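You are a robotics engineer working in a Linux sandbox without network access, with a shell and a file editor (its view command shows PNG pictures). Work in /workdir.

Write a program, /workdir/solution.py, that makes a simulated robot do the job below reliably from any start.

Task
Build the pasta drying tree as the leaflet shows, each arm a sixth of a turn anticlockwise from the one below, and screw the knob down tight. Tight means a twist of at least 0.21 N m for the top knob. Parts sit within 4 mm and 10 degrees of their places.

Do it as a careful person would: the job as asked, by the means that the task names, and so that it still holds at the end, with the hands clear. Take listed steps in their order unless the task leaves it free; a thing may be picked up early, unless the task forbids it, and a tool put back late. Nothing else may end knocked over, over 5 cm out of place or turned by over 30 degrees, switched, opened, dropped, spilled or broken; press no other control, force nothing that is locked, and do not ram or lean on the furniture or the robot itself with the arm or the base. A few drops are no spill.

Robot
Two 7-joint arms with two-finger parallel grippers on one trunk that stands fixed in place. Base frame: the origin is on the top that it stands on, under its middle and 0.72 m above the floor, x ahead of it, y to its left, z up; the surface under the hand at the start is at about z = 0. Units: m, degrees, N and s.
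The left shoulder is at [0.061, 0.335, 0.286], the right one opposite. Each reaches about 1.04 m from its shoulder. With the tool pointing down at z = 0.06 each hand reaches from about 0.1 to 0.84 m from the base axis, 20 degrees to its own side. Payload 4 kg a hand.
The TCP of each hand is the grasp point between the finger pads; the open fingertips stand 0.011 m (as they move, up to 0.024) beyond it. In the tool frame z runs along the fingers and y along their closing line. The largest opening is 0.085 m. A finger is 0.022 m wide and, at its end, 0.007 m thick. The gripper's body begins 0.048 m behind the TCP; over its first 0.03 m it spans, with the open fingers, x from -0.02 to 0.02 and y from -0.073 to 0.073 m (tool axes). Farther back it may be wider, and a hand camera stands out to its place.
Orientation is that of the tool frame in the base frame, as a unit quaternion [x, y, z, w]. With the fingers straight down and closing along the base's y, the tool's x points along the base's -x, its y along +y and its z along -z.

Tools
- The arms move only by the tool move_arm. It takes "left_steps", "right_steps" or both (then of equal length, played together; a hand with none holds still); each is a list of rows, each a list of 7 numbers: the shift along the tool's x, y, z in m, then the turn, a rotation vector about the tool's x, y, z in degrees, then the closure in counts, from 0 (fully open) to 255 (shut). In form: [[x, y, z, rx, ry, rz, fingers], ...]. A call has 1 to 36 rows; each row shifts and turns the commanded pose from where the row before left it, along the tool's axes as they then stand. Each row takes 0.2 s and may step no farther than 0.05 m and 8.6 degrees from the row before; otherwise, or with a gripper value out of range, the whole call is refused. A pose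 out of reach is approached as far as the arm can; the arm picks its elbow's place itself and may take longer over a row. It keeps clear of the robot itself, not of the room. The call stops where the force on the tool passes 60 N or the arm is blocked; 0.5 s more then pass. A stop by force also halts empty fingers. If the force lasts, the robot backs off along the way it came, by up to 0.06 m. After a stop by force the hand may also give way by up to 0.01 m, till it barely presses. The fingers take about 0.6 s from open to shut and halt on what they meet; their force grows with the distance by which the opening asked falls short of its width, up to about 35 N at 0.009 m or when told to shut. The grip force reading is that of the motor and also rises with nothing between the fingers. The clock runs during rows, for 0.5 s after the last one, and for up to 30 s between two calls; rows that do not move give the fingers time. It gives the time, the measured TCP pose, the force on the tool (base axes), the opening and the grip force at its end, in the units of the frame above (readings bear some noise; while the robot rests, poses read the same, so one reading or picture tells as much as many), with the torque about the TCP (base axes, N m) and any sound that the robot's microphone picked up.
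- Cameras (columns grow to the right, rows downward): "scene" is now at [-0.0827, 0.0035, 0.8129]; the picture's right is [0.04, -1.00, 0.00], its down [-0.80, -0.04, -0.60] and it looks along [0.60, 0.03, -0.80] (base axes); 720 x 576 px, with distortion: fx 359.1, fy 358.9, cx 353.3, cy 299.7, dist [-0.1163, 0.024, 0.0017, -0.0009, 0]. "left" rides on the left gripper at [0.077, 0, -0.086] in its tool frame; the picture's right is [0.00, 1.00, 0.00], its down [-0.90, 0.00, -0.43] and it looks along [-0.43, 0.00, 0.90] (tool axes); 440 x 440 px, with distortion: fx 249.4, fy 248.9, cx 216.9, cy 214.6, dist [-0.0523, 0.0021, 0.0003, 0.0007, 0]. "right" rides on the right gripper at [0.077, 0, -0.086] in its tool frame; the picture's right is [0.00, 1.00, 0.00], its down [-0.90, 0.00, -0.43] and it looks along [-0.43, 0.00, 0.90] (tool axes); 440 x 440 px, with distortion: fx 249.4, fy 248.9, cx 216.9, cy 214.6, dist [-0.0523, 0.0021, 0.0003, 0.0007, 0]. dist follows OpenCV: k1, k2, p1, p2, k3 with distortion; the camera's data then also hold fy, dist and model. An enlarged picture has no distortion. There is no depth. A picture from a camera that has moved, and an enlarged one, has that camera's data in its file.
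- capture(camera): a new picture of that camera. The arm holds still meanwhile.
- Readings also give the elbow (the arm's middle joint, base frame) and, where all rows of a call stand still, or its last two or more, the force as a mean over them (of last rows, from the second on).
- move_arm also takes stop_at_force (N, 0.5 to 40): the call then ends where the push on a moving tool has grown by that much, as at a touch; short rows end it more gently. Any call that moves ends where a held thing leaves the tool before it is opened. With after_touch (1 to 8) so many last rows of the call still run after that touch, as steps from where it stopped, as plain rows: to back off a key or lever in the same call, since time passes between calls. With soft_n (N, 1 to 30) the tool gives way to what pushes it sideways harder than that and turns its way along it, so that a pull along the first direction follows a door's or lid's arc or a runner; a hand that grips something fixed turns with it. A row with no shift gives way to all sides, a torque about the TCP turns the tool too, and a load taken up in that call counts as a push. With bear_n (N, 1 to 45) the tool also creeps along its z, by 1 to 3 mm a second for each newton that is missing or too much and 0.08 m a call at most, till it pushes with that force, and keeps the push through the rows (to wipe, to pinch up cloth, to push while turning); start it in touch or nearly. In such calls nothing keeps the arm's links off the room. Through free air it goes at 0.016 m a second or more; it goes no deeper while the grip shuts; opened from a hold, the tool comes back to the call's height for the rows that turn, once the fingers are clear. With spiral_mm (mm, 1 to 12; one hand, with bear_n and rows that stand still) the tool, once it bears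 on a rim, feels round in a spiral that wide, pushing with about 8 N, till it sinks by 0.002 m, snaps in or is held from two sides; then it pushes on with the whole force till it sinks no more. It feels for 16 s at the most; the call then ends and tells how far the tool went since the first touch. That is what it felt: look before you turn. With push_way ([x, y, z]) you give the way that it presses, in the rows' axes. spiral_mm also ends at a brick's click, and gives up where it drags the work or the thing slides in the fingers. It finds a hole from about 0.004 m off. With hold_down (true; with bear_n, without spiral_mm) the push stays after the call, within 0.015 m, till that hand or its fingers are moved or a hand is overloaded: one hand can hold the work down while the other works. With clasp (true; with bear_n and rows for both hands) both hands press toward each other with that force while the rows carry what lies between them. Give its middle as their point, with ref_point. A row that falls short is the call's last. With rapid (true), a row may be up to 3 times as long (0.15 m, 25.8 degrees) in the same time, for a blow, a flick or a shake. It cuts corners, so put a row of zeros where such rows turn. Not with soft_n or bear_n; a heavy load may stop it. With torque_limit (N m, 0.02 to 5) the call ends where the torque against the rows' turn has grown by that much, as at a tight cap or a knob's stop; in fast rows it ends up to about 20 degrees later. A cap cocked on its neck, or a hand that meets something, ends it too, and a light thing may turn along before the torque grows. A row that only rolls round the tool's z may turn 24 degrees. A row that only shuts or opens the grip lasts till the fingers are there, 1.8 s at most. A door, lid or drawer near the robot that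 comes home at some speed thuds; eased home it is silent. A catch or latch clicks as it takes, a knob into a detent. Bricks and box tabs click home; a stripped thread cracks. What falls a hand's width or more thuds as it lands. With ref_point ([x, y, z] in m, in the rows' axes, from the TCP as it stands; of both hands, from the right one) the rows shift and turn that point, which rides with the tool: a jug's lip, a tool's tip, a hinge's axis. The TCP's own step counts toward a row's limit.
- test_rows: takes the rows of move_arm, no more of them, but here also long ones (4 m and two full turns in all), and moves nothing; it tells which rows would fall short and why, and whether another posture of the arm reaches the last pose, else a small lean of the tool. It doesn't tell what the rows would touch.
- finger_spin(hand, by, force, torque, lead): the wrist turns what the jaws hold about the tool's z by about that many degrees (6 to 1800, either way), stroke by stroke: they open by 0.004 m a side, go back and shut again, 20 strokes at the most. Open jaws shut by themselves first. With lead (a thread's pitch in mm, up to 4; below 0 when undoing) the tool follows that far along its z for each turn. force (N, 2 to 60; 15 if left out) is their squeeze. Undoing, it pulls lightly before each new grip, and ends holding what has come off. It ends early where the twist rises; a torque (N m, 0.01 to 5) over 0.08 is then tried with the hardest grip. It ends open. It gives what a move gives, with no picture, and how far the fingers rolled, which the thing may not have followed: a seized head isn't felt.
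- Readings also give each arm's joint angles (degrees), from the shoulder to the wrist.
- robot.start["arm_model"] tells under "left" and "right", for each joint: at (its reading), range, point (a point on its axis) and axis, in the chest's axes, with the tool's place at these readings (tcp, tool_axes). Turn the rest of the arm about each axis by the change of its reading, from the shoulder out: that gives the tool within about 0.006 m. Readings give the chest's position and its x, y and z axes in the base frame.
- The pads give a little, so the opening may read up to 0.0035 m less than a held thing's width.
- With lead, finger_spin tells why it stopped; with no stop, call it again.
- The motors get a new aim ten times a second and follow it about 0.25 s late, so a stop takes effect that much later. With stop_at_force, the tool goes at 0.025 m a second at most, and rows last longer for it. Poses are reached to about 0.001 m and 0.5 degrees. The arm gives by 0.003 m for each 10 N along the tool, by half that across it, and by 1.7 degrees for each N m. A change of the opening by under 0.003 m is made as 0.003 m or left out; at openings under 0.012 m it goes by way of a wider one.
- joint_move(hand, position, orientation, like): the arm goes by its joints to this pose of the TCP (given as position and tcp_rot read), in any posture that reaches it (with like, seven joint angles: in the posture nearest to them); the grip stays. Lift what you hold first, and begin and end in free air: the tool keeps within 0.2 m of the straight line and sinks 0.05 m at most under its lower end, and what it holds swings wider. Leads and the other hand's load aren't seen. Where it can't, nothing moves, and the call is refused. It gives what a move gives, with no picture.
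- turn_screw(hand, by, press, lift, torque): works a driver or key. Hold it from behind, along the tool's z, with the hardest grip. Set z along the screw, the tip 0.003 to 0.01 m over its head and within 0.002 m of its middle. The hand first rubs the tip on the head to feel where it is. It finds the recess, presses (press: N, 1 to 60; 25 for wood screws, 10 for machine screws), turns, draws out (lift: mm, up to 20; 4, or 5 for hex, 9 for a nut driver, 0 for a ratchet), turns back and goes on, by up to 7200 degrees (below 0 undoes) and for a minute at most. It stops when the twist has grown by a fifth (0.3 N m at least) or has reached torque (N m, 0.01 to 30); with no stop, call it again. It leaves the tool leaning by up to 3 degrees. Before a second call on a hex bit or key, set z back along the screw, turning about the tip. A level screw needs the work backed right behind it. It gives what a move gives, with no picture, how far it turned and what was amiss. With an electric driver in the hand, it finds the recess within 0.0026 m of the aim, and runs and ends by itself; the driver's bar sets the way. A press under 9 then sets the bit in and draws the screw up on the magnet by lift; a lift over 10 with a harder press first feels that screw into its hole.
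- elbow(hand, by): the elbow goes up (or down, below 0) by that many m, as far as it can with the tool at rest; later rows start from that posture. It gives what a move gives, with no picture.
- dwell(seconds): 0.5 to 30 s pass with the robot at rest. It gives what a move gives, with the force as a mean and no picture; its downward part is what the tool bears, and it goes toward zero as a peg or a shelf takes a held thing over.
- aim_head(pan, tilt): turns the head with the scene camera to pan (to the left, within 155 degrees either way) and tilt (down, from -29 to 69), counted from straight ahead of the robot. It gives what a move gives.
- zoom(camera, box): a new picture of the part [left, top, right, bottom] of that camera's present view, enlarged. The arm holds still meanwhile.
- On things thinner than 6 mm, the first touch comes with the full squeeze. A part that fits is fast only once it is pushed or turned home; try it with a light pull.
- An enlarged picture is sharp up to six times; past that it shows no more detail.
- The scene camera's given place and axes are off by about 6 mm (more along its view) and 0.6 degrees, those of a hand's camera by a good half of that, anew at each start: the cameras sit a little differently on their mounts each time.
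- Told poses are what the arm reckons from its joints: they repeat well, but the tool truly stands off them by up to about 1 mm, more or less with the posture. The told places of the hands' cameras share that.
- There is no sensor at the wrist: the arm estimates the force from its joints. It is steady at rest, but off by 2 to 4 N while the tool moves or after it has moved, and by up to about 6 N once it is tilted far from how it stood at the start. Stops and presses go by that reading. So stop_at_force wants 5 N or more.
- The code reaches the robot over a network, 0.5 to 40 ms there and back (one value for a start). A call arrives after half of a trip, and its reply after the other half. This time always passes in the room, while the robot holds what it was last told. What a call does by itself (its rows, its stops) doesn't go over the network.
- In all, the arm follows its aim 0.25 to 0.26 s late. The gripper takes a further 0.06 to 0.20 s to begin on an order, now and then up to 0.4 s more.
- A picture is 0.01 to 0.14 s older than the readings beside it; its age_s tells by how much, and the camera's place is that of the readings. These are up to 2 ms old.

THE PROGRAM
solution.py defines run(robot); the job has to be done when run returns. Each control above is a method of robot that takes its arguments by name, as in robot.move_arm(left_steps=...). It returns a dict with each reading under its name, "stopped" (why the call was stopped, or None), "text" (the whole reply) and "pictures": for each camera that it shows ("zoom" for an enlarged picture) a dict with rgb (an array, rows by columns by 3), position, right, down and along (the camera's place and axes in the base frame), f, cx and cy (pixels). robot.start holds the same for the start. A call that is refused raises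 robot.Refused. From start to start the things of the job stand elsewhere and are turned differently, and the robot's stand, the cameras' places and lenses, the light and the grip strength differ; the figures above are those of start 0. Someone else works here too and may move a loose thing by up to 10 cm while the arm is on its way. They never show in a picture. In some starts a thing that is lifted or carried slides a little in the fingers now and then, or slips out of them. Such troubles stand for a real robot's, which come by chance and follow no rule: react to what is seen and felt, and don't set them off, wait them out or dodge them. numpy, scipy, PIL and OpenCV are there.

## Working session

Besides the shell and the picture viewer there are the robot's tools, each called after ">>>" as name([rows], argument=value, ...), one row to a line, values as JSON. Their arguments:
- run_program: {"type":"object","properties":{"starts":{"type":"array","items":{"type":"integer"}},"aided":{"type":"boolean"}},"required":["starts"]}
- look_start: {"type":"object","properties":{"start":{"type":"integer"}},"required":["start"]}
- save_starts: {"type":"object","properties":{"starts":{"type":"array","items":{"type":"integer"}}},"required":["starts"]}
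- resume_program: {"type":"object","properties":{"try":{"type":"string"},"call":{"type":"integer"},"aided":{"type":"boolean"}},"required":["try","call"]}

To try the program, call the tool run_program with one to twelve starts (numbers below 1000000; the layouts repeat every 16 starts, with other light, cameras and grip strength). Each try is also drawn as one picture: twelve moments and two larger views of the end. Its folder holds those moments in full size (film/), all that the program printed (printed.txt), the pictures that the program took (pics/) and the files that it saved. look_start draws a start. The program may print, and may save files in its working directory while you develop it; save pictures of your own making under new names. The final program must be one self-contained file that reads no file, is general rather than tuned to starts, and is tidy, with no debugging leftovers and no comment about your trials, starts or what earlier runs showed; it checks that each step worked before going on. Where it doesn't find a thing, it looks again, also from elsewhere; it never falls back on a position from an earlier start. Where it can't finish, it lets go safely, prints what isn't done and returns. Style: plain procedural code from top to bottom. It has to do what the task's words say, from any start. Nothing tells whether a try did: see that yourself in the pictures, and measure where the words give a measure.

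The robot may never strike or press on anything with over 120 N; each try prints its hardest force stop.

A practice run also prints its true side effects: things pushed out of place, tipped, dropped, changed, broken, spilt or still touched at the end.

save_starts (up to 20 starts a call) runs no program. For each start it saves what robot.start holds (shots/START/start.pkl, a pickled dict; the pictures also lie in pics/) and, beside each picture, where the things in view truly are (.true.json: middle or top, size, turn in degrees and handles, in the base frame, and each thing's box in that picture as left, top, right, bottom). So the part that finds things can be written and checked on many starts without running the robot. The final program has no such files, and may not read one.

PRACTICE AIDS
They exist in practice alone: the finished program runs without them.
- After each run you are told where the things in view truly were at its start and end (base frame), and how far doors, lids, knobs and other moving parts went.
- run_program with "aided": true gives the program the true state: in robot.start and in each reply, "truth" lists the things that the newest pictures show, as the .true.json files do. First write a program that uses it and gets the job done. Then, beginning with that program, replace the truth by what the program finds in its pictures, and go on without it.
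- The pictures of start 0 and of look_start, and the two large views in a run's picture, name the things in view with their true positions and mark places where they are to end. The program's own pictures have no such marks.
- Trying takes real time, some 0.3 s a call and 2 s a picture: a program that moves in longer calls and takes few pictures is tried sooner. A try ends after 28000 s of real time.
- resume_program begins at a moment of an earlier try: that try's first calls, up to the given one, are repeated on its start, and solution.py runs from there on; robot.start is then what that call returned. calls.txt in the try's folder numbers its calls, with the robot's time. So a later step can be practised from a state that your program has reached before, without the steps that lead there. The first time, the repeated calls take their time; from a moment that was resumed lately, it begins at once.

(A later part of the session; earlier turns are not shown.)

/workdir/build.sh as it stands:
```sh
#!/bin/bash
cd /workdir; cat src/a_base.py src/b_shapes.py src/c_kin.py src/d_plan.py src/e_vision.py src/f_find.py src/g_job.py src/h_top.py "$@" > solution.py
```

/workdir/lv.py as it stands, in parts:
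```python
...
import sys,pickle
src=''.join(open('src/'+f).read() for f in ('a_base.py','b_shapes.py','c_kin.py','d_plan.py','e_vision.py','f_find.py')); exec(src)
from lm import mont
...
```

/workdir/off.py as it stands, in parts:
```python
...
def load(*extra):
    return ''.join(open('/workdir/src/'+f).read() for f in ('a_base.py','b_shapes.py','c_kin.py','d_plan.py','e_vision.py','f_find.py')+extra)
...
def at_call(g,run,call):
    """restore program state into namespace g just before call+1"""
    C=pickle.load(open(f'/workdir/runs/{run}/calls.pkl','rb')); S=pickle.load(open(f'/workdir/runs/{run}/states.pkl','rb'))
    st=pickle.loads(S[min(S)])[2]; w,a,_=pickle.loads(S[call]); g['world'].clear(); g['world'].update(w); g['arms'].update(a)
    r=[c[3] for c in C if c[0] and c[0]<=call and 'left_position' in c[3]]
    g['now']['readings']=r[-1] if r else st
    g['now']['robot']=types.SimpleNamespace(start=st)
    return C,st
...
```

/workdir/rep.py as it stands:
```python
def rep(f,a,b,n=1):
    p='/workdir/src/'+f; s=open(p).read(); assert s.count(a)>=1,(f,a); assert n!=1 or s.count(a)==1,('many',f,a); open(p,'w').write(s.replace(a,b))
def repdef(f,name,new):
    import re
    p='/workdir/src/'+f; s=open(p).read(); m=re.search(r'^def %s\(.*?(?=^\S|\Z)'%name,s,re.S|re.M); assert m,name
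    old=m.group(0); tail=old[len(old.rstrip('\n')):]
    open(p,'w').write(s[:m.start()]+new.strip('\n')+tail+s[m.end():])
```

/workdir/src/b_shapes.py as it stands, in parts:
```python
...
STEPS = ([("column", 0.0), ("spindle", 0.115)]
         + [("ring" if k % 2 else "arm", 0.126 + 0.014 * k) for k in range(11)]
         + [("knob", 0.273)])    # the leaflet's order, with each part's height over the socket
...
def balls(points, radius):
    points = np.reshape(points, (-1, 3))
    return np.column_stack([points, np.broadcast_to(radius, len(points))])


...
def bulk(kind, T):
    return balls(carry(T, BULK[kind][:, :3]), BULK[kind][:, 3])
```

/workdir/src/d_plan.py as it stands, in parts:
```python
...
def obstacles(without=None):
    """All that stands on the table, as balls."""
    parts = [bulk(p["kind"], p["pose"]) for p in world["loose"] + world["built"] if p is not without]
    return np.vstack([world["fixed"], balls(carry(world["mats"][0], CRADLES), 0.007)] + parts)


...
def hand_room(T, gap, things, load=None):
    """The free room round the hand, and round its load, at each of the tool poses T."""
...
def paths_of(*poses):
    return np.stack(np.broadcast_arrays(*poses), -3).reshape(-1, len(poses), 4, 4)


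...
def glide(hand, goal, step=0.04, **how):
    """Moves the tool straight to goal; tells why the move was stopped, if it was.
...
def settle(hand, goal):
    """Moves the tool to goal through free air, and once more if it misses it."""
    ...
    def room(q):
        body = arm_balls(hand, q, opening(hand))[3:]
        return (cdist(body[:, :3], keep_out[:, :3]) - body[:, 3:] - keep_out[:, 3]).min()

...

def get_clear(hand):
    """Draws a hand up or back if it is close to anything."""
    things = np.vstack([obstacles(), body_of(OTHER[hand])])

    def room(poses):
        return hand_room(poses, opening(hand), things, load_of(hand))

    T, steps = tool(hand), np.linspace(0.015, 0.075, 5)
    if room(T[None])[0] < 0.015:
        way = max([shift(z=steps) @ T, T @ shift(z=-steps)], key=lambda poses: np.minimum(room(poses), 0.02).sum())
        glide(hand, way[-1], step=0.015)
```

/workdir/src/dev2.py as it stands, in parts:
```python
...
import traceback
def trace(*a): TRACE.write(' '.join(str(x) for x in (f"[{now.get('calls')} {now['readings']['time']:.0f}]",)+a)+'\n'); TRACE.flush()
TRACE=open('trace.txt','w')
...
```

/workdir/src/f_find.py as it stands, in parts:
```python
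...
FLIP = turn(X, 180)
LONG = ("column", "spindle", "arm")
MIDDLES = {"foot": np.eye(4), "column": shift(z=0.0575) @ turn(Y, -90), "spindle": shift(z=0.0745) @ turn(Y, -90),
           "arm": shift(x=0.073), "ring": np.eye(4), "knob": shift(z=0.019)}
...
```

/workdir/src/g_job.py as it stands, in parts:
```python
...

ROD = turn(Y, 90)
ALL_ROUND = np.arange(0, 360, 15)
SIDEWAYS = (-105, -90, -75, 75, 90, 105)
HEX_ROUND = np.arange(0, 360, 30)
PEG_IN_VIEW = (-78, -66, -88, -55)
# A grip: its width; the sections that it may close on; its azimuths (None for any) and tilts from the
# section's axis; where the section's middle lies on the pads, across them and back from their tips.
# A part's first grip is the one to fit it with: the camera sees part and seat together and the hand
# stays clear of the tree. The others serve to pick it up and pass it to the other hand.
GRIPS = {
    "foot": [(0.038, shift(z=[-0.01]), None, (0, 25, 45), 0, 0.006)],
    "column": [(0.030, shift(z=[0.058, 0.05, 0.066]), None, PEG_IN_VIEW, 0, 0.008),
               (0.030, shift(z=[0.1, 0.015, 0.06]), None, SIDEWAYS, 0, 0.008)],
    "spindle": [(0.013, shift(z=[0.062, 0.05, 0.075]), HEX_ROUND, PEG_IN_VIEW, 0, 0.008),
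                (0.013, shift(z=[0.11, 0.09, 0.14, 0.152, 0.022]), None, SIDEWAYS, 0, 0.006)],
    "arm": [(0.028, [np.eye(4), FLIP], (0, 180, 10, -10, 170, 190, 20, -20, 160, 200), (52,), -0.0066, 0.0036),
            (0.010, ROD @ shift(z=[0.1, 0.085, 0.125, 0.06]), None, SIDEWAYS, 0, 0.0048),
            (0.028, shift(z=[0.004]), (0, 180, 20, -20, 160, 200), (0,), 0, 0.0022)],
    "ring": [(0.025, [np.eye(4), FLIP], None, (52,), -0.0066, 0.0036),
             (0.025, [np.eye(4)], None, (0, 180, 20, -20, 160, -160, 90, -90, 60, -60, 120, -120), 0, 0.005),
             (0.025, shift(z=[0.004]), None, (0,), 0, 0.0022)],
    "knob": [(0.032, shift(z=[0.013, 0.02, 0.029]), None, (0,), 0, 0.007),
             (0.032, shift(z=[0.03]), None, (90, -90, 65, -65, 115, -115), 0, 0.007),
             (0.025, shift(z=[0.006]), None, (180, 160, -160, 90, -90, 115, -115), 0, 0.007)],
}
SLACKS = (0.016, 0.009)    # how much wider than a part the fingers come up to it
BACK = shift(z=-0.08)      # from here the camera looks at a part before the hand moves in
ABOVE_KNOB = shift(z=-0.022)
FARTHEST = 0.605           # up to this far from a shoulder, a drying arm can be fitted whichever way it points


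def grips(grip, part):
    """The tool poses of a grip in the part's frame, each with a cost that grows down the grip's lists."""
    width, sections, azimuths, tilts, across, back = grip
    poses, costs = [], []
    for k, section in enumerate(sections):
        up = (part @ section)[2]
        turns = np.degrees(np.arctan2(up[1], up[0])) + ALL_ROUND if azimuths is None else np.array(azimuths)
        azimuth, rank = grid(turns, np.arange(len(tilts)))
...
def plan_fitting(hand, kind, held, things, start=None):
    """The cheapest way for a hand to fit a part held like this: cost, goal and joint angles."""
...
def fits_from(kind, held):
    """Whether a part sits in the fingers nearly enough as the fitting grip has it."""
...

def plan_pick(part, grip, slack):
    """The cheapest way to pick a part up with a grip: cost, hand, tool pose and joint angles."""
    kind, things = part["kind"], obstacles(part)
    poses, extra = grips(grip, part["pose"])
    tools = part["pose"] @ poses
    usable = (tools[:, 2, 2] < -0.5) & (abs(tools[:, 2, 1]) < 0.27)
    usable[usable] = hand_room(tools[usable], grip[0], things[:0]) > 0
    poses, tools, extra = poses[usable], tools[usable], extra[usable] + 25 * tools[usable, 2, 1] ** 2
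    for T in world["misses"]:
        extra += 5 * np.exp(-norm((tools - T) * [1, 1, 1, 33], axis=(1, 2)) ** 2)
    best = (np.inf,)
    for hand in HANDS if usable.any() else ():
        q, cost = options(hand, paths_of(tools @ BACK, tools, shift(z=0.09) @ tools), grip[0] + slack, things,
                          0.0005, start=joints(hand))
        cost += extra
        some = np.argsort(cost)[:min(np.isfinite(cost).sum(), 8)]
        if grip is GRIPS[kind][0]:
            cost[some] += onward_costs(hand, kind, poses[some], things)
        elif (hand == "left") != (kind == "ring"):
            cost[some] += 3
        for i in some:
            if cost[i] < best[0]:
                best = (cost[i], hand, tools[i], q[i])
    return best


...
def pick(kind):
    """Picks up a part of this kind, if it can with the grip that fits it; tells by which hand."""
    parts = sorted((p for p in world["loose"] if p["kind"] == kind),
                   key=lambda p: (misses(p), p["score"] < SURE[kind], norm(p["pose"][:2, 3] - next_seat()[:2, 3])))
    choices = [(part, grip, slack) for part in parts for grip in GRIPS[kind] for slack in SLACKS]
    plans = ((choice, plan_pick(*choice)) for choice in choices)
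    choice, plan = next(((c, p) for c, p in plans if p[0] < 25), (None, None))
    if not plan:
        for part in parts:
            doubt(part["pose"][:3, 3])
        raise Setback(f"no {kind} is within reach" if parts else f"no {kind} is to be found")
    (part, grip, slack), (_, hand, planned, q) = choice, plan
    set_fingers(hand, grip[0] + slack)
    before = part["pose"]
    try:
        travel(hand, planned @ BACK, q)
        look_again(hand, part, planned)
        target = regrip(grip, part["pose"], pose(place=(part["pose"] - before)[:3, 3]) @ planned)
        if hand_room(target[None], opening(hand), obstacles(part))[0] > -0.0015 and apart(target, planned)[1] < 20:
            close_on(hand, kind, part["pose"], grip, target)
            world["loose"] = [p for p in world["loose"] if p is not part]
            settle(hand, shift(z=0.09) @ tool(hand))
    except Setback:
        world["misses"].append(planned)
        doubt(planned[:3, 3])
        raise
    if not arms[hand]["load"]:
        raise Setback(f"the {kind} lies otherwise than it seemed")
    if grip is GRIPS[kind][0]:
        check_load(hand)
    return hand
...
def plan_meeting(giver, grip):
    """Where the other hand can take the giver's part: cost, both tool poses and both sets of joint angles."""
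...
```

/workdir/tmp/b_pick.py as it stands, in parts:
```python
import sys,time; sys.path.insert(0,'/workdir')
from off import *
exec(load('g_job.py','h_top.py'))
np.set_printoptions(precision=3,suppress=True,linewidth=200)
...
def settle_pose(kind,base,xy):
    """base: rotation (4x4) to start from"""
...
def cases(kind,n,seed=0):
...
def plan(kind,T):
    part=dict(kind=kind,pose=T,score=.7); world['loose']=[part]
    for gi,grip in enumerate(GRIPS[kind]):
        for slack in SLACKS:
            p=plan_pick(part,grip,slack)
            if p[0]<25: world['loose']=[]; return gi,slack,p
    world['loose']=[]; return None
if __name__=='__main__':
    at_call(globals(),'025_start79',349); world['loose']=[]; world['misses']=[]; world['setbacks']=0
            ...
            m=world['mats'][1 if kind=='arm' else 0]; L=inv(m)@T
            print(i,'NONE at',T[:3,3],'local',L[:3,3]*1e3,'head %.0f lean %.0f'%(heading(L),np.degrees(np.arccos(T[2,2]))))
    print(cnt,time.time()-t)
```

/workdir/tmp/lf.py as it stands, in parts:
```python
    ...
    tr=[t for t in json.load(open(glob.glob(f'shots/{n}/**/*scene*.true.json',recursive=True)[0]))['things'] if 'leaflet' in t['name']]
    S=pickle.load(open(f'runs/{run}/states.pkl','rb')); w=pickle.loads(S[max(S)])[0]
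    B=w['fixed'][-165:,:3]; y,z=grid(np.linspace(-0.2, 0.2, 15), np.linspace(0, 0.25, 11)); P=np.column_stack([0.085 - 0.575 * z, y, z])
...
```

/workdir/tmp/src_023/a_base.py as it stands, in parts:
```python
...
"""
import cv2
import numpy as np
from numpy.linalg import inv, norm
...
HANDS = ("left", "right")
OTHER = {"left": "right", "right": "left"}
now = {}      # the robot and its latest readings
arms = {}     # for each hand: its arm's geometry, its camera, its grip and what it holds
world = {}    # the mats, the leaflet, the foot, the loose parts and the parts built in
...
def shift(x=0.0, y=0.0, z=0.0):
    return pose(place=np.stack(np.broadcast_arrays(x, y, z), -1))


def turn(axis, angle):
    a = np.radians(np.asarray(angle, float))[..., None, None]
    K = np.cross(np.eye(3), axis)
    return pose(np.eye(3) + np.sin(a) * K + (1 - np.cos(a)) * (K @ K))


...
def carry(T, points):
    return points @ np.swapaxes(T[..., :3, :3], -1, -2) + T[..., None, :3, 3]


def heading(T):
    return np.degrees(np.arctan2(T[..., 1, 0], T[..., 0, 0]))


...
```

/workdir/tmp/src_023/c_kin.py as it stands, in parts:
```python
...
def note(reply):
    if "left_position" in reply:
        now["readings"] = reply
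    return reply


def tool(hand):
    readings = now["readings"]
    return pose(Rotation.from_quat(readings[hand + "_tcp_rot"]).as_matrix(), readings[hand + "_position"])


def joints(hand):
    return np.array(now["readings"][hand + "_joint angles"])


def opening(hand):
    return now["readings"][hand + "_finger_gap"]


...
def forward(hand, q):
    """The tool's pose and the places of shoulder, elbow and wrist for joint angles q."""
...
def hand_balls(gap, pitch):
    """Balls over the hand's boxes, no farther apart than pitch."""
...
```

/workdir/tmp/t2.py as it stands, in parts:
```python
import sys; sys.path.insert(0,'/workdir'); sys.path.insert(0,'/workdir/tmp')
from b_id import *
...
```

```bash
cd /workdir && python3 - <<'E'
from rep import *
rep('g_job.py','''            (0.028, shift(z=[0.004]), (0, 180, 20, -20, 160, 200), (0,), 0, 0.0022)],
''','''            (0.028, shift(z=[0.004]), (0, 180, 20, -20, 160, 200), (0,), 0, 0.0022),
            (0.010, ROD @ shift(z=[0.06, 0.045, 0.032, 0.085, 0.11]), None, (90, -90), 0, 0.003)],
''')
rep('g_job.py','''(0.032, shift(z=[0.03]), None, (90, -90, 65, -65, 115, -115), 0, 0.007),''','''(0.032, shift(z=[0.03]), None, (90, -90, 65, -65, 115, -115, 45, -45, 25, -25), 0, 0.007),''')
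E
cat > tmp/b_chain.py <<'E'
import sys,time,collections; sys.path.insert(0,'/workdir'); sys.path.insert(0,'/workdir/tmp')
src=open('/workdir/tmp/b_pick.py').read().split("if __name__")[0]; exec(src)
def put(hand,q,gap):
    T=forward(hand,q)[0]; r=now['readings']=dict(now['readings'])
    r[hand+'_position']=T[:3,3]; r[hand+'_tcp_rot']=Rotation.from_matrix(T[:3,:3]).as_quat(); r[hand+'_joint angles']=q; r[hand+'_finger_gap']=gap
def chain_of(kind,T):
    R0=now['readings']
    try:
        r=plan(kind,T)
        if not r: return 'NOPICK'
        gi,slack,(c,hand,tl,q)=r; grip=GRIPS[kind][gi]; put(hand,q[2],grip[0]); arms[hand]['load']=dict(kind=kind,held=inv(tl)@T,gap=grip[0]); s=str(gi)
        for _ in range(4):
            held=arms[hand]['load']['held']
            if fits_from(kind,held) and np.isfinite(plan_fitting(hand,kind,held,obstacles(),joints(hand))[0]): return s
            for gi,grip in enumerate(GRIPS[kind]):
                p=plan_meeting(hand,grip)
                if np.isfinite(p[0]): break
            else: return s+'>NOMEET'
            _,gives,takes,gq,tq=p; part=gives@held; put(hand,gq[1],.04); arms[hand]['load']=None; hand=OTHER[hand]; put(hand,tq[1],grip[0])
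            arms[hand]['load']=dict(kind=kind,held=inv(takes)@part,gap=grip[0]); s+='>%d'%gi
        return s+'>TOOMANY'
    finally:
        now['readings']=R0
        for h in HANDS: arms[h]['load']=None
def state_for(run,kind,k=-1):
    S=pickle.load(open(f'runs/{run}/states.pkl','rb')); cs=[]; seen=set()
    for c in sorted(S):
        w,a,_=pickle.loads(S[c]); n=len(w.get('built',[]))
        if 0<n<=14 and STEPS[n-1][0]==kind and n not in seen and not any(x['load'] for x in a.values()): cs.append(c); seen.add(n)
    at_call(globals(),run,cs[k%len(cs)]); world.update(loose=[],misses=[],setbacks=0)
if __name__=='__main__':
    kind=sys.argv[1]; n=int(sys.argv[2]); cnt=collections.Counter(); t=time.time()
    for j,run in enumerate(sys.argv[3:]):
        state_for(run,kind,j+int(n))
        for i,T in enumerate(cases(kind,n,j)):
            s=chain_of(kind,T); cnt[s]+=1
            if 'NO' in s or 'TOO' in s:
                m=world['mats'][1 if kind=='arm' else 0]; L=inv(m)@T
                print(run,i,s,'at',T[:3,3],'local',L[:3,3]*1e3,'head %.0f lean %.0f'%(heading(L),np.degrees(np.arccos(T[2,2]))),flush=True)
    print(cnt,time.time()-t)
E
timeout 200 python3 tmp/b_pick.py arm 150 | tail; (timeout 350 python3 tmp/b_chain.py knob 25 025_start{79,75,77,65} | tail -20) & (timeout 350 python3 tmp/b_chain.py arm 25 025_start{79,75,77,67,78} | tail -20); wait
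```

```text
Counter({(0, 0.016): 104, (1, 0.016): 31, (3, 0.016): 6, (2, 0.016): 5, (1, 0.009): 2, (0, 0.009): 2}) 7.884957790374756
025_start79 5 NOPICK at [ 0.298 -0.235  0.007] local [-211.356   22.698    7.028] head -115 lean 0
025_start67 3 NOPICK at [ 0.709 -0.073  0.007] local [194.129 137.498   7.028] head 179 lean 0
025_start67 13 NOPICK at [ 0.354 -0.047  0.007] local [-159.683  174.789    7.028] head -86 lean 0
025_start67 18 NOPICK at [ 0.6   -0.037  0.007] local [ 86.005 177.066   7.028] head -174 lean 0
025_start67 22 NOPICK at [ 0.695 -0.072  0.012] local [179.635 138.515  11.939] head -171 lean 4
Counter({'1>0': 58, '0': 49, '2>1>0': 10, 'NOPICK': 5, '3>0': 3}) 114.21894478797913Traceback (most recent call last):
  File "/workdir/tmp/b_chain.py", line 34, in <module>
    state_for(run,kind,j+int(n))
    ~~~~~~~~~^^^^^^^^^^^^^^^^^^^
  File "/workdir/tmp/b_chain.py", line 30, in state_for
    at_call(globals(),run,cs[k%len(cs)]); world.update(loose=[],misses=[],setbacks=0)
                             ~^~~~~~~~
ZeroDivisionError: integer modulo by zero
```

```bash
cd /workdir && python3 - <<'E'
from rep import *
rep('g_job.py','''            (0.010, ROD @ shift(z=[0.06, 0.045, 0.032, 0.085, 0.11]), None, (90, -90), 0, 0.003)],
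''','''            (0.010, ROD @ shift(z=[0.135, 0.1, 0.05]), None, ENDWAYS, -0.0066, 0.0036),
            (0.010, ROD @ shift(z=[0.06, 0.045, 0.032, 0.085, 0.11, 0.135]), None, SIDEWAYS, 0, 0.003)],
''')
rep('g_job.py','''None, SIDEWAYS, 0, 0.006)],
    "arm"''','''None, SIDEWAYS, 0, 0.006),
                (0.013, shift(z=[0.15, 0.11, 0.03]), None, ENDWAYS, -0.0066, 0.0036)],
    "arm"''')
rep('g_job.py','''HEX_ROUND =''','''ENDWAYS = (-38, 142)
HEX_ROUND =''')
E
cat > tmp/b_drop.py <<'E'
src=open('/workdir/tmp/b_chain.py').read().split("if __name__=='__main__':\n    kind=sys.argv[1]; n=int(sys.argv[2]); cnt")[0]; exec(src)
def drops(kind,n,seed):
    rng=np.random.default_rng(seed); out=[]
    while len(out)<n:
        xy=world['middle'][:2]+rng.uniform([-.25,-.5],[.17,.5])
        if rng.random()<.4: xy=world['built'][0]['pose'][:2,3]+rng.normal(size=2)*.1
        if xy[0]>world['middle'][0]+.2: continue
        base=turn(Z,rng.uniform(0,360))@(turn(Y,90) if kind in('spindle','column') else turn(X,rng.choice([0,82,82,180])) if kind=='knob' else turn(X,rng.choice([0,0,0,90])) if kind=='ring' else np.eye(4))
        T=settle_pose(kind,base,xy); B=bulk(kind,T); th=obstacles(world['built'][0])
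        th=np.vstack([th,bulk('foot',world['built'][0]['pose'])[-6:]])
        if (cdist(B[:,:3],th[:,:3])-B[:,3:]-th[:,3]).min()<-0.003: continue
        out.append(T)
    return out
kind=sys.argv[1]; n=int(sys.argv[2]); cnt=collections.Counter(); t=time.time()
for j,run in enumerate(sys.argv[3:]):
    state_for(run,kind,-1-j%3)
    for i,T in enumerate(drops(kind,n,j)):
        s=chain_of(kind,T); cnt[s]+=1
        if 'NO' in s or 'TOO' in s:
            f=world['built'][0]['pose'][:3,3]; ends=carry(T@MIDDLES[kind],np.outer([-.08,.08] if kind in LONG else [0],X))
            print(run[-2:],i,s,'ends',ends.round(2).tolist(),'foot',f[:2].round(2),'lean %.0f'%np.degrees(np.arccos(T[2,2])),flush=True)
print(kind,cnt,time.time()-t)
E
(timeout 550 python3 tmp/b_drop.py arm 30 025_start{75,77,67,78,65,72} > tmp/o1.txt 2>&1) & (timeout 550 python3 tmp/b_drop.py ring 30 025_start{75,77,67,78,65,72} > tmp/o2.txt 2>&1); wait; cat tmp/o1.txt tmp/o2.txt
```

```text
75 0 NOPICK ends [[0.45, -0.04, 0.03], [0.58, -0.12, 0.03]] foot [ 0.49 -0.02] lean 1
75 20 NOPICK ends [[0.33, -0.21, 0.01], [0.18, -0.27, 0.01]] foot [ 0.49 -0.02] lean 26
77 0 NOPICK ends [[0.2, 0.33, 0.01], [0.06, 0.4, 0.01]] foot [0.27 0.27] lean 0
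77 3 NOPICK ends [[0.26, 0.2, 0.03], [0.23, 0.36, 0.03]] foot [0.27 0.27] lean 1
67 17 NOPICK ends [[0.53, 0.02, 0.03], [0.62, 0.15, 0.03]] foot [0.59 0.07] lean 1
78 13 NOPICK ends [[0.6, 0.06, 0.03], [0.65, 0.21, 0.03]] foot [0.59 0.15] lean 1
78 20 NOPICK ends [[0.6, 0.03, 0.03], [0.52, 0.17, 0.03]] foot [0.59 0.15] lean 6
78 27 NOPICK ends [[0.67, 0.25, 0.03], [0.52, 0.19, 0.03]] foot [0.59 0.15] lean 5
65 6 NOPICK ends [[0.32, 0.01, 0.01], [0.48, -0.03, 0.01]] foot [0.45 0.07] lean 0
65 18 NOPICK ends [[0.46, 0.11, 0.03], [0.58, 0.02, 0.03]] foot [0.45 0.07] lean 2
72 3 NOPICK ends [[0.33, 0.06, 0.01], [0.48, 0.12, 0.03]] foot [0.53 0.08] lean 9
72 5 NOPICK ends [[0.44, -0.03, 0.01], [0.6, -0.01, 0.01]] foot [0.53 0.08] lean 0
72 13 NOPICK ends [[0.42, 0.1, 0.03], [0.57, 0.03, 0.03]] foot [0.53 0.08] lean 6
72 29 NOPICK ends [[0.51, 0.0, 0.03], [0.51, 0.16, 0.03]] foot [0.53 0.08] lean 1
arm Counter({'0': 73, '1>0': 69, 'NOPICK': 14, '2>1>0': 9, '4>0': 8, '3>0': 5, '2>1>1>0': 1, '1>1>0': 1}) 180.04644870758057
75 0 NOPICK ends [[0.5, -0.08, 0.03]] foot [ 0.49 -0.02] lean 0
75 5 NOPICK ends [[0.48, 0.03, 0.03]] foot [ 0.49 -0.02] lean 0
75 12 NOPICK ends [[0.61, -0.06, 0.01]] foot [ 0.49 -0.02] lean 90
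75 19 NOPICK ends [[0.43, -0.01, 0.03]] foot [ 0.49 -0.02] lean 0
75 28 NOPICK ends [[0.6, -0.02, 0.01]] foot [ 0.49 -0.02] lean 0
77 1 NOPICK ends [[0.28, 0.32, 0.04]] foot [0.28 0.27] lean 90
77 7 NOPICK ends [[0.21, 0.27, 0.04]] foot [0.28 0.27] lean 90
77 9 1>1>1>1>0>TOOMANY ends [[0.07, -0.16, 0.01]] foot [0.28 0.27] lean 90
77 14 NOPICK ends [[0.35, 0.2, 0.01]] foot [0.28 0.27] lean 90
77 15 NOPICK ends [[0.3, 0.26, 0.03]] foot [0.28 0.27] lean 0
77 16 NOPICK ends [[0.14, 0.3, 0.01]] foot [0.28 0.27] lean 0
77 21 NOPICK ends [[0.15, 0.33, 0.01]] foot [0.28 0.27] lean 0
77 23 NOPICK ends [[0.31, 0.36, 0.01]] foot [0.28 0.27] lean 0
67 5 NOPICK ends [[0.63, 0.05, 0.03]] foot [0.59 0.07] lean 0
78 9 NOPICK ends [[0.65, 0.13, 0.03]] foot [0.59 0.15] lean 0
78 12 NOPICK ends [[0.54, 0.23, 0.01]] foot [0.59 0.15] lean 90
78 14 NOPICK ends [[0.63, 0.08, 0.03]] foot [0.59 0.15] lean 0
78 23 NOPICK ends [[0.5, 0.2, 0.01]] foot [0.59 0.15] lean 0
78 26 NOPICK ends [[0.34, 0.16, 0.01]] foot [0.59 0.15] lean 90
65 1 NOPICK ends [[0.43, 0.01, 0.04]] foot [0.45 0.07] lean 90
65 2 NOPICK ends [[0.36, 0.0, 0.01]] foot [0.45 0.07] lean 0
65 4 NOPICK ends [[0.42, 0.09, 0.03]] foot [0.45 0.07] lean 0
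65 7 NOPICK ends [[0.39, -0.01, 0.01]] foot [0.45 0.07] lean 0
65 8 NOPICK ends [[0.42, 0.11, 0.04]] foot [0.45 0.07] lean 90
65 14 NOPICK ends [[0.43, -0.08, 0.01]] foot [0.45 0.07] lean 90
65 16 NOPICK ends [[0.49, 0.15, 0.01]] foot [0.45 0.07] lean 90
65 26 NOPICK ends [[0.35, 0.06, 0.01]] foot [0.45 0.07] lean 0
72 2 NOPICK ends [[0.39, 0.09, 0.01]] foot [0.53 0.08] lean 90
72 5 NOPICK ends [[0.53, 0.04, 0.03]] foot [0.53 0.08] lean 0
72 11 NOPICK ends [[0.52, 0.1, 0.03]] foot [0.53 0.08] lean 0
72 23 NOPICK ends [[0.25, -0.19, 0.01]] foot [0.53 0.08] lean 0
72 28 NOPICK ends [[0.46, 0.08, 0.03]] foot [0.53 0.08] lean 0
72 29 NOPICK ends [[0.45, 0.16, 0.01]] foot [0.53 0.08] lean 90
ring Counter({'0': 112, 'NOPICK': 32, '1>1>0': 20, '1>0': 9, '1': 6, '1>1>1>1>0>TOOMANY': 1}) 140.38236594200134
```

```bash
cd /workdir && (timeout 550 python3 tmp/b_drop.py spindle 20 025_start{75,77,67,78,65,72} > tmp/o1.txt 2>&1) & (cd /workdir; timeout 550 python3 tmp/b_drop.py knob 15 025_start{75,77,67,78,65,72} > tmp/o2.txt 2>&1); wait; cd /workdir; cat tmp/o1.txt tmp/o2.txt
```

```text
77 0 NOPICK ends [[0.2, 0.33, 0.03], [0.06, 0.4, 0.01]] foot [0.27 0.27] lean 98
spindle Counter({'0': 80, '1>0': 37, 'NOPICK': 1, '2>0': 1, '1': 1}) 115.2214879989624
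75 0 NOPICK ends [[0.5, -0.07, 0.04]] foot [ 0.49 -0.02] lean 82
75 1 NOPICK ends [[0.52, 0.02, 0.04]] foot [ 0.49 -0.02] lean 82
75 3 NOPICK ends [[0.63, -0.09, 0.02]] foot [ 0.49 -0.02] lean 82
75 5 NOPICK ends [[0.48, 0.03, 0.04]] foot [ 0.49 -0.02] lean 82
75 6 NOPICK ends [[0.35, -0.04, 0.02]] foot [ 0.49 -0.02] lean 82
75 8 NOPICK ends [[0.49, 0.04, 0.04]] foot [ 0.49 -0.02] lean 82
75 11 NOPICK ends [[0.62, -0.03, 0.02]] foot [ 0.49 -0.02] lean 82
77 1 NOPICK ends [[0.28, 0.32, 0.04]] foot [0.27 0.27] lean 180
77 2 1>2>1>2>1>TOOMANY ends [[0.32, 0.06, 0.02]] foot [0.27 0.27] lean 82
77 3 1>2>1>1>1>TOOMANY ends [[0.08, 0.02, 0.02]] foot [0.27 0.27] lean 82
77 4 1>2>1>1>1>TOOMANY ends [[0.2, 0.74, 0.02]] foot [0.27 0.27] lean 82
77 5 1>2>1>2>1>TOOMANY ends [[0.11, -0.08, 0.02]] foot [0.27 0.27] lean 82
77 7 NOPICK ends [[0.21, 0.27, 0.04]] foot [0.27 0.27] lean 180
77 11 2>1>1>1>1>TOOMANY ends [[0.4, -0.09, 0.02]] foot [0.27 0.27] lean 147
77 14 NOPICK ends [[0.34, 0.2, 0.04]] foot [0.27 0.27] lean 121
67 0 1>2>1>2>1>TOOMANY ends [[0.37, -0.09, 0.02]] foot [0.59 0.07] lean 62
67 1 NOPICK ends [[0.62, 0.02, 0.04]] foot [0.59 0.07] lean 81
67 5 NOPICK ends [[0.63, 0.05, 0.04]] foot [0.59 0.07] lean 82
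67 6 NOPICK ends [[0.61, 0.11, 0.04]] foot [0.59 0.07] lean 180
67 7 1>1>1>1>1>TOOMANY ends [[0.7, -0.07, 0.02]] foot [0.59 0.07] lean 82
67 8 NOPICK ends [[0.62, -0.0, 0.04]] foot [0.59 0.07] lean 0
67 11 1>1>1>1>1>TOOMANY ends [[0.53, 0.12, 0.04]] foot [0.59 0.07] lean 9
67 12 2>1>2>1>1>TOOMANY ends [[0.52, 0.16, 0.02]] foot [0.59 0.07] lean 82
78 3 1>1>1>1>1>TOOMANY ends [[0.54, 0.13, 0.04]] foot [0.59 0.15] lean 0
78 9 NOPICK ends [[0.65, 0.12, 0.04]] foot [0.59 0.15] lean 82
78 12 2>1>1>1>1>TOOMANY ends [[0.54, 0.23, 0.02]] foot [0.59 0.15] lean 168
78 14 NOPICK ends [[0.63, 0.08, 0.04]] foot [0.59 0.15] lean 82
65 1 NOPICK ends [[0.43, 0.01, 0.04]] foot [0.45 0.07] lean 180
65 2 NOPICK ends [[0.36, 0.01, 0.02]] foot [0.45 0.07] lean 82
65 4 NOPICK ends [[0.42, 0.1, 0.04]] foot [0.45 0.07] lean 82
65 7 NOPICK ends [[0.39, -0.01, 0.02]] foot [0.45 0.07] lean 0
72 5 NOPICK ends [[0.42, 0.19, 0.02]] foot [0.53 0.08] lean 82
72 6 1>2>1>1>1>TOOMANY ends [[0.32, -0.39, 0.02]] foot [0.53 0.08] lean 82
72 10 1>1>1>1>1>TOOMANY ends [[0.53, 0.21, 0.02]] foot [0.53 0.08] lean 82
72 12 1>2>1>1>1>TOOMANY ends [[0.4, 0.15, 0.02]] foot [0.53 0.08] lean 82
knob Counter({'NOPICK': 21, '1>0': 18, '2>0': 9, '1>1>0': 8, '1>2>0': 7, '2>1>0': 5, '0': 5, '1>2>1>1>1>TOOMANY': 4, '1>1>1>1>1>TOOMANY': 4, '1>2>1>2>1>TOOMANY': 3, '2>1>2>0': 2, '2>1>1>1>1>TOOMANY': 2, '2>2>0': 1, '2>1>2>1>1>TOOMANY': 1}) 345.08730125427246
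```

```bash
cd /workdir && cat > tmp/lead.py <<'E'
src=open('/workdir/tmp/b_chain.py').read().split("if __name__=='__main__':\n    kind=sys.argv[1]; n=int(sys.argv[2]); cnt")[0]; exec(src)
state_for('025_start75','knob')
def room0(kind,width,T,gi=0):
    sh=hand_balls(width+SLACKS[1],0.004); P=shift(z=1)
    shell=balls(carry(P@T,sh[:,:3]),sh[:,3]); g=GRIPS[kind][gi]
    r=hand_room(P@grips(g,np.eye(4))[0],g[0]+SLACKS[1],shell); return r.max()*1e3,(r>.003).sum()
for kind,specs in dict(knob=[(.032,.03,t,0,.007) for t in (25,45,65,90,115,135)]+[(.025,z,t,0,.007) for z in (.006,.012) for t in (45,65,90,115,135,160,180)],
                       ring=[(.025,0,t,0,.005) for t in (0,20,60,90,120)]+[(.025,0,t,-.0066,.0036) for t in (52,62,70)]+[(.025,.004,0,0,.0022)]).items():
    for w,z,t,a,b in specs:
        out=[]
        for s in (1,-1):
            T=grips((w,shift(z=[z]),(0,),(s*t,),a,b),np.eye(4))[0][0]; out.append('%5.1f %2d'%room0(kind,w,T))
        print(kind,w,z,t,a,out)
for gi in (1,2,3,4):
    g=GRIPS['arm'][gi]
    for k,sec in enumerate(g[1]):
        print('arm',gi,k,[ '%d: %.0f/%d'%(t,*room0('arm',g[0],grips((g[0],sec[None],(0,) if gi==2 else (180 if t<0 else 0,),(t,),*g[4:]),np.eye(4))[0][0])) for t in g[3]])
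E
python3 tmp/lead.py
```

```text
knob 0.032 0.03 25 0 ['-44.9  0', '-37.1  0']
knob 0.032 0.03 45 0 ['-36.2  0', ' -5.0  0']
knob 0.032 0.03 65 0 [' -2.0  0', '  0.0  0']
knob 0.032 0.03 90 0 ['  9.5  6', '  9.5  6']
knob 0.032 0.03 115 0 ['  9.5  6', '  9.5  6']
knob 0.032 0.03 135 0 ['  9.5 10', '  9.5 10']
knob 0.025 0.006 45 0 ['-22.1  0', ' -4.4  0']
knob 0.025 0.006 65 0 [' -1.0  0', '  0.1  0']
knob 0.025 0.006 90 0 ['  8.2 28', '  8.2 28']
knob 0.025 0.006 115 0 [' 14.5 32', ' 14.5 32']
knob 0.025 0.006 135 0 [' 16.7 36', ' 16.7 36']
knob 0.025 0.006 160 0 [' 15.6 40', ' 15.6 40']
knob 0.025 0.006 180 0 [' 15.6 36', ' 15.6 36']
knob 0.025 0.012 45 0 ['-26.5  0', ' -5.0  0']
knob 0.025 0.012 65 0 [' -1.0  0', '  0.0  0']
knob 0.025 0.012 90 0 ['  6.0  6', '  6.0  6']
knob 0.025 0.012 115 0 ['  9.8 14', '  9.8 14']
knob 0.025 0.012 135 0 [' 12.9 18', ' 12.9 18']
knob 0.025 0.012 160 0 [' 13.5 22', ' 13.5 22']
knob 0.025 0.012 180 0 [' 12.2 36', ' 12.2 36']
ring 0.025 0 0 0 ['  6.6  2', '  6.6  2']
ring 0.025 0 20 0 ['  7.4  4', '  7.4  4']
ring 0.025 0 60 0 ['  4.3  4', '  4.3  4']
ring 0.025 0 90 0 ['  0.0  0', '  0.0  0']
ring 0.025 0 120 0 ['  4.3  4', '  4.3  4']
ring 0.025 0 52 -0.0066 [' 10.4 10', '  0.4  0']
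ring 0.025 0 62 -0.0066 ['  8.7  8', '  0.0  0']
ring 0.025 0 70 -0.0066 ['  7.5  8', '  0.0  0']
ring 0.025 0.004 0 0 [' 10.1 10', ' 10.1 10']
arm 1 0 ['-105: 70/10', '-90: 76/15', '-75: 76/15', '75: 77/15', '90: 76/15', '105: 76/15']
arm 1 1 ['-105: 62/10', '-90: 62/15', '-75: 61/15', '75: 62/15', '90: 62/15', '105: 62/15']
arm 1 2 ['-105: 71/15', '-90: 101/15', '-75: 101/15', '75: 101/15', '90: 101/15', '105: 90/15']
arm 1 3 ['-105: 38/10', '-90: 37/10', '-75: 37/15', '75: 38/15', '90: 37/15', '105: 38/10']
arm 2 0 ['0: 0/0']
arm 3 0 ['-38: 111/15', '142: 28/10']
arm 3 1 ['-38: 77/15', '142: 22/10']
arm 3 2 ['-38: 33/15', '142: 18/10']
arm 4 0 ['-105: 38/10', '-90: 37/10', '-75: 38/15', '75: 38/15', '90: 37/15', '105: 38/10']
arm 4 1 ['-105: 23/10', '-90: 23/10', '-75: 24/10', '75: 24/15', '90: 23/13', '105: 23/10']
arm 4 2 ['-105: 11/6', '-90: 12/8', '-75: 14/10', '75: 14/15', '90: 12/8', '105: 11/6']
arm 4 3 ['-105: 62/10', '-90: 62/15', '-75: 62/15', '75: 62/15', '90: 62/15', '105: 62/15']
arm 4 4 ['-105: 72/11', '-90: 87/15', '-75: 87/15', '75: 87/15', '90: 87/15', '105: 85/15']
arm 4 5 ['-105: 75/15', '-90: 109/15', '-75: 111/15', '75: 111/15', '90: 111/15', '105: 97/15']
```

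```bash
cd /workdir && python3 - <<'E'
from rep import *
import re
s=open('src/g_job.py').read()
a=s.index('ROD = turn'); b=s.index('SLACKS =')
s=s[:a]+'''ROD = turn(Y, 90)
ALL_ROUND = np.arange(0, 360, 15)
HEX_ROUND = np.arange(0, 360, 30)
ALONG_ROD = (0, 180, 10, -10, 170, 190, 20, -20, 160, 200)
BOTH_FACES = [np.eye(4), FLIP]
SIDEWAYS = (-105, -90, -75, 75, 90, 105)
ENDWAYS = (-38, 142, -25, 155)
PEG_IN_VIEW = (-78, -66, -88, -55)
CORNER = (-0.0066, 0.0036)
# A grip: its width; the sections that it may close on; its azimuths (None for any) and tilts from the
# section's axis; where the section's middle lies on the pads, across them and back from their tips.
# A part's first grip is the one to fit it with: the camera sees part and seat together and the hand
# stays clear of the tree. The others serve to pick it up and pass it to the other hand, the handiest first.
GRIPS = {
    "foot": [(0.038, shift(z=[-0.01]), None, (0, 25, 45), 0, 0.006)],
    "column": [(0.030, shift(z=[0.058, 0.05, 0.066]), None, PEG_IN_VIEW, 0, 0.008),
               (0.030, shift(z=[0.1, 0.015, 0.06]), None, SIDEWAYS, 0, 0.008)],
    "spindle": [(0.013, shift(z=[0.062, 0.05, 0.075]), HEX_ROUND, PEG_IN_VIEW, 0, 0.008),
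                (0.013, shift(z=[0.11, 0.09, 0.14, 0.152, 0.022]), None, SIDEWAYS, 0, 0.006),
                (0.013, shift(z=[0.15, 0.11, 0.03]), None, ENDWAYS, *CORNER)],
    "arm": [(0.028, BOTH_FACES, ALONG_ROD, (52,), *CORNER),
            (0.010, ROD @ shift(z=[0.1, 0.085, 0.125, 0.06]), None, SIDEWAYS, 0, 0.0048),
            (0.028, shift(z=[0.004]), ALONG_ROD, (0,), 0, 0.0022),
            (0.010, ROD @ shift(z=[0.135, 0.1, 0.05]), None, ENDWAYS, *CORNER),
            (0.010, ROD @ shift(z=[0.06, 0.045, 0.032, 0.085, 0.11, 0.135]), None, SIDEWAYS, 0, 0.003),
            (0.028, BOTH_FACES, ALONG_ROD, (35, 62, 70), *CORNER)],
    "ring": [(0.025, BOTH_FACES, None, (52,), *CORNER),
             (0.025, [np.eye(4)], None, (0, 180, 20, -20, 160, -160, 60, -60, 120, -120), 0, 0.005),
             (0.025, shift(z=[0.004]), None, (0,), 0, 0.0022),
             (0.025, BOTH_FACES, None, (35, 62, 70), *CORNER),
             (0.025, [np.eye(4)], None, (90, -90, 75, -75, 105, -105, 40, -40, 140, -140), 0, 0.005)],
    "knob": [(0.032, shift(z=[0.013, 0.02, 0.029]), None, (0,), 0, 0.007),
             (0.032, shift(z=[0.03]), None, (90, -90, 115, -115, 135, -135), 0, 0.007),
             (0.025, shift(z=[0.006]), None, (180, 160, -160, 135, -135, 115, -115, 90, -90), 0, 0.007),
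             (0.032, shift(z=[0.03]), None, (65, -65, 45, -45, 25, -25), 0, 0.007)],
}
LIFTS = (0.09, 0.025)      # how high a part is lifted at first; the second is for parts under the tree
'''+s[b:]
open('src/g_job.py','w').write(s)
rep('g_job.py','def plan_pick(part, grip, slack):','def plan_pick(part, lift, grip, slack):')
rep('g_job.py','usable = (tools[:, 2, 2] < -0.5) &','usable = (tools[:, 2, 2] < -0.3) &')
rep('g_job.py','paths_of(tools @ BACK, tools, shift(z=0.09) @ tools)','paths_of(tools @ BACK, tools, shift(z=lift) @ tools)')
rep('g_job.py','choices = [(part, grip, slack) for part in parts for grip in GRIPS[kind] for slack in SLACKS]','choices = itertools.product(parts, LIFTS, GRIPS[kind], SLACKS)')
rep('g_job.py','(part, grip, slack), (_, hand, planned, q) = choice, plan','(part, lift, grip, slack), (_, hand, planned, q) = choice, plan')
rep('g_job.py','''            settle(hand, shift(z=0.09) @ tool(hand))
''','''            settle(hand, shift(z=lift) @ tool(hand))
            get_clear(hand, 0.03)
''')
rep('d_plan.py','''def get_clear(hand):
    """Draws a hand up or back if it is close to anything."""''','''def get_clear(hand, near=0.015):
    """Draws a hand up or back if it is near anything and that gives it more room."""''')
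rep('d_plan.py','''    if room(T[None])[0] < 0.015:
        way = max([shift(z=steps) @ T, T @ shift(z=-steps)], key=lambda poses: np.minimum(room(poses), 0.02).sum())
        glide(hand, way[-1], step=0.015)''','''    here = room(T[None])[0]
    if here < near:
        way = max([shift(z=steps) @ T, T @ shift(z=-steps)], key=lambda poses: np.minimum(room(poses), near).sum())
        if here < 0.002 or room(way).min() > 0.002:
            glide(hand, way[-1], step=0.015)''')
rep('a_base.py','import cv2\n','import itertools\n\nimport cv2\n')
s=open('tmp/b_pick.py').read()
s=s.replace('''    for gi,grip in enumerate(GRIPS[kind]):
        for slack in SLACKS:
            p=plan_pick(part,grip,slack)
            if p[0]<25: world['loose']=[]; return gi,slack,p''','''    for lift in LIFTS:
      for gi,grip in enumerate(GRIPS[kind]):
        for slack in SLACKS:
            p=plan_pick(part,lift,grip,slack)
            if p[0]<25: world['loose']=[]; now['low']=lift<.05; return gi,slack,p''')
open('tmp/b_pick.py','w').write(s)
s=open('tmp/b_chain.py').read().replace("s=str(gi)","s='L'*now['low']+str(gi)"); open('tmp/b_chain.py','w').write(s)
E
(timeout 570 python3 tmp/b_drop.py arm 30 025_start{75,77,67,78,65,72} > tmp/o1.txt 2>&1) & (timeout 570 python3 tmp/b_drop.py ring 30 025_start{75,77,67,78,65,72} > tmp/o2.txt 2>&1); wait; cat tmp/o1.txt tmp/o2.txt
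```

```text
75 20 NOPICK ends [[0.33, -0.21, 0.01], [0.18, -0.27, 0.01]] foot [ 0.49 -0.02] lean 26
77 0 NOPICK ends [[0.2, 0.33, 0.01], [0.06, 0.4, 0.01]] foot [0.27 0.27] lean 0
65 6 NOPICK ends [[0.32, 0.01, 0.01], [0.48, -0.03, 0.01]] foot [0.45 0.07] lean 0
arm Counter({'0': 75, '1>0': 68, '2>1>0': 9, '4>0': 7, '3>0': 7, '5>1>0': 4, 'NOPICK': 3, 'L1>0': 2, 'L3>0': 2, '1>1>0': 1, '5': 1, 'L5>1>0': 1}) 179.76467609405518
75 28 NOPICK ends [[0.6, -0.02, 0.01]] foot [ 0.49 -0.02] lean 0
77 14 NOPICK ends [[0.35, 0.2, 0.01]] foot [0.28 0.27] lean 90
77 16 NOPICK ends [[0.14, 0.3, 0.01]] foot [0.28 0.27] lean 0
78 12 NOPICK ends [[0.54, 0.23, 0.01]] foot [0.59 0.15] lean 90
78 26 NOPICK ends [[0.34, 0.16, 0.01]] foot [0.59 0.15] lean 90
65 2 NOPICK ends [[0.36, 0.0, 0.01]] foot [0.45 0.07] lean 0
65 8 NOPICK ends [[0.42, 0.11, 0.04]] foot [0.45 0.07] lean 90
65 14 NOPICK ends [[0.43, -0.08, 0.01]] foot [0.45 0.07] lean 90
65 26 NOPICK ends [[0.35, 0.06, 0.01]] foot [0.45 0.07] lean 0
72 23 NOPICK ends [[0.25, -0.19, 0.01]] foot [0.53 0.08] lean 0
72 29 NOPICK ends [[0.45, 0.16, 0.01]] foot [0.53 0.08] lean 90
ring Counter({'0': 112, '1>0': 18, '1': 13, 'NOPICK': 11, '3': 9, 'L3': 6, '4>1>0': 4, 'L0': 2, 'L4>0': 2, '4>0': 1, 'L4>1>0': 1, '3>0': 1}) 85.8743577003479
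```

```bash
cd /workdir && (timeout 570 python3 tmp/b_chain.py knob 15 025_start{75,77,67,78,65,72} > tmp/o1.txt 2>&1) & (cd /workdir; timeout 570 python3 tmp/b_drop.py knob 15 025_start{75,77,67,78,65,72} > tmp/o2.txt 2>&1); wait; cd /workdir; cat tmp/o1.txt tmp/o2.txt
```

```text
025_start78 0 3>1>3>1>2>TOOMANY at [0.449 0.311 0.008] local [ -77.375 -130.176    7.694] head 32 lean 18
025_start78 14 3>1>3>1>2>TOOMANY at [0.563 0.292 0.   ] local [  36.366 -149.058    0.   ] head -77 lean 0
Counter({'0': 66, '3>1>0': 7, '3>2>0': 5, '1>2>0': 5, '1>0': 3, '3>1>2>0': 2, '3>1>3>1>2>TOOMANY': 2}) 183.8360776901245
75 1 NOPICK ends [[0.52, 0.02, 0.04]] foot [ 0.49 -0.02] lean 82
75 3 NOPICK ends [[0.63, -0.09, 0.02]] foot [ 0.49 -0.02] lean 82
77 4 1>2>1>2>0>TOOMANY ends [[0.2, 0.74, 0.02]] foot [0.27 0.27] lean 82
77 5 1>2>1>2>1>TOOMANY ends [[0.11, -0.08, 0.02]] foot [0.27 0.27] lean 82
77 6 1>2>1>2>0>TOOMANY ends [[0.26, 0.61, 0.02]] foot [0.27 0.27] lean 82
77 13 1>2>1>2>0>TOOMANY ends [[0.34, 0.65, 0.02]] foot [0.27 0.27] lean 82
77 14 L2>1>2>1>2>TOOMANY ends [[0.34, 0.2, 0.04]] foot [0.27 0.27] lean 121
67 5 NOPICK ends [[0.63, 0.05, 0.04]] foot [0.59 0.07] lean 82
67 8 3>1>3>1>3>TOOMANY ends [[0.62, -0.0, 0.04]] foot [0.59 0.07] lean 0
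78 3 3>1>3>1>3>TOOMANY ends [[0.54, 0.13, 0.04]] foot [0.59 0.15] lean 0
65 2 NOPICK ends [[0.36, 0.01, 0.02]] foot [0.45 0.07] lean 82
65 4 NOPICK ends [[0.42, 0.1, 0.04]] foot [0.45 0.07] lean 82
72 5 1>3>1>3>1>TOOMANY ends [[0.42, 0.19, 0.02]] foot [0.53 0.08] lean 82
72 10 1>3>1>3>1>TOOMANY ends [[0.53, 0.21, 0.02]] foot [0.53 0.08] lean 82
knob Counter({'1>0': 24, '2>0': 17, '3>1>0': 9, '2>1>0': 7, 'NOPICK': 5, '0': 5, '1>2>1>2>0>TOOMANY': 3, 'L3>1>0': 2, 'L2>0': 2, '3>2>0': 2, 'L1>0': 2, '1>2>0': 2, '3>1>3>1>3>TOOMANY': 2, '1>3>1>3>1>TOOMANY': 2, 'L3>2>0': 1, '3>2>1>0': 1, '1>2>1>2>1>TOOMANY': 1, 'L2>1>2>1>2>TOOMANY': 1, '3>1>2>0': 1, 'L3>1>2>0': 1}) 302.56069827079773
```

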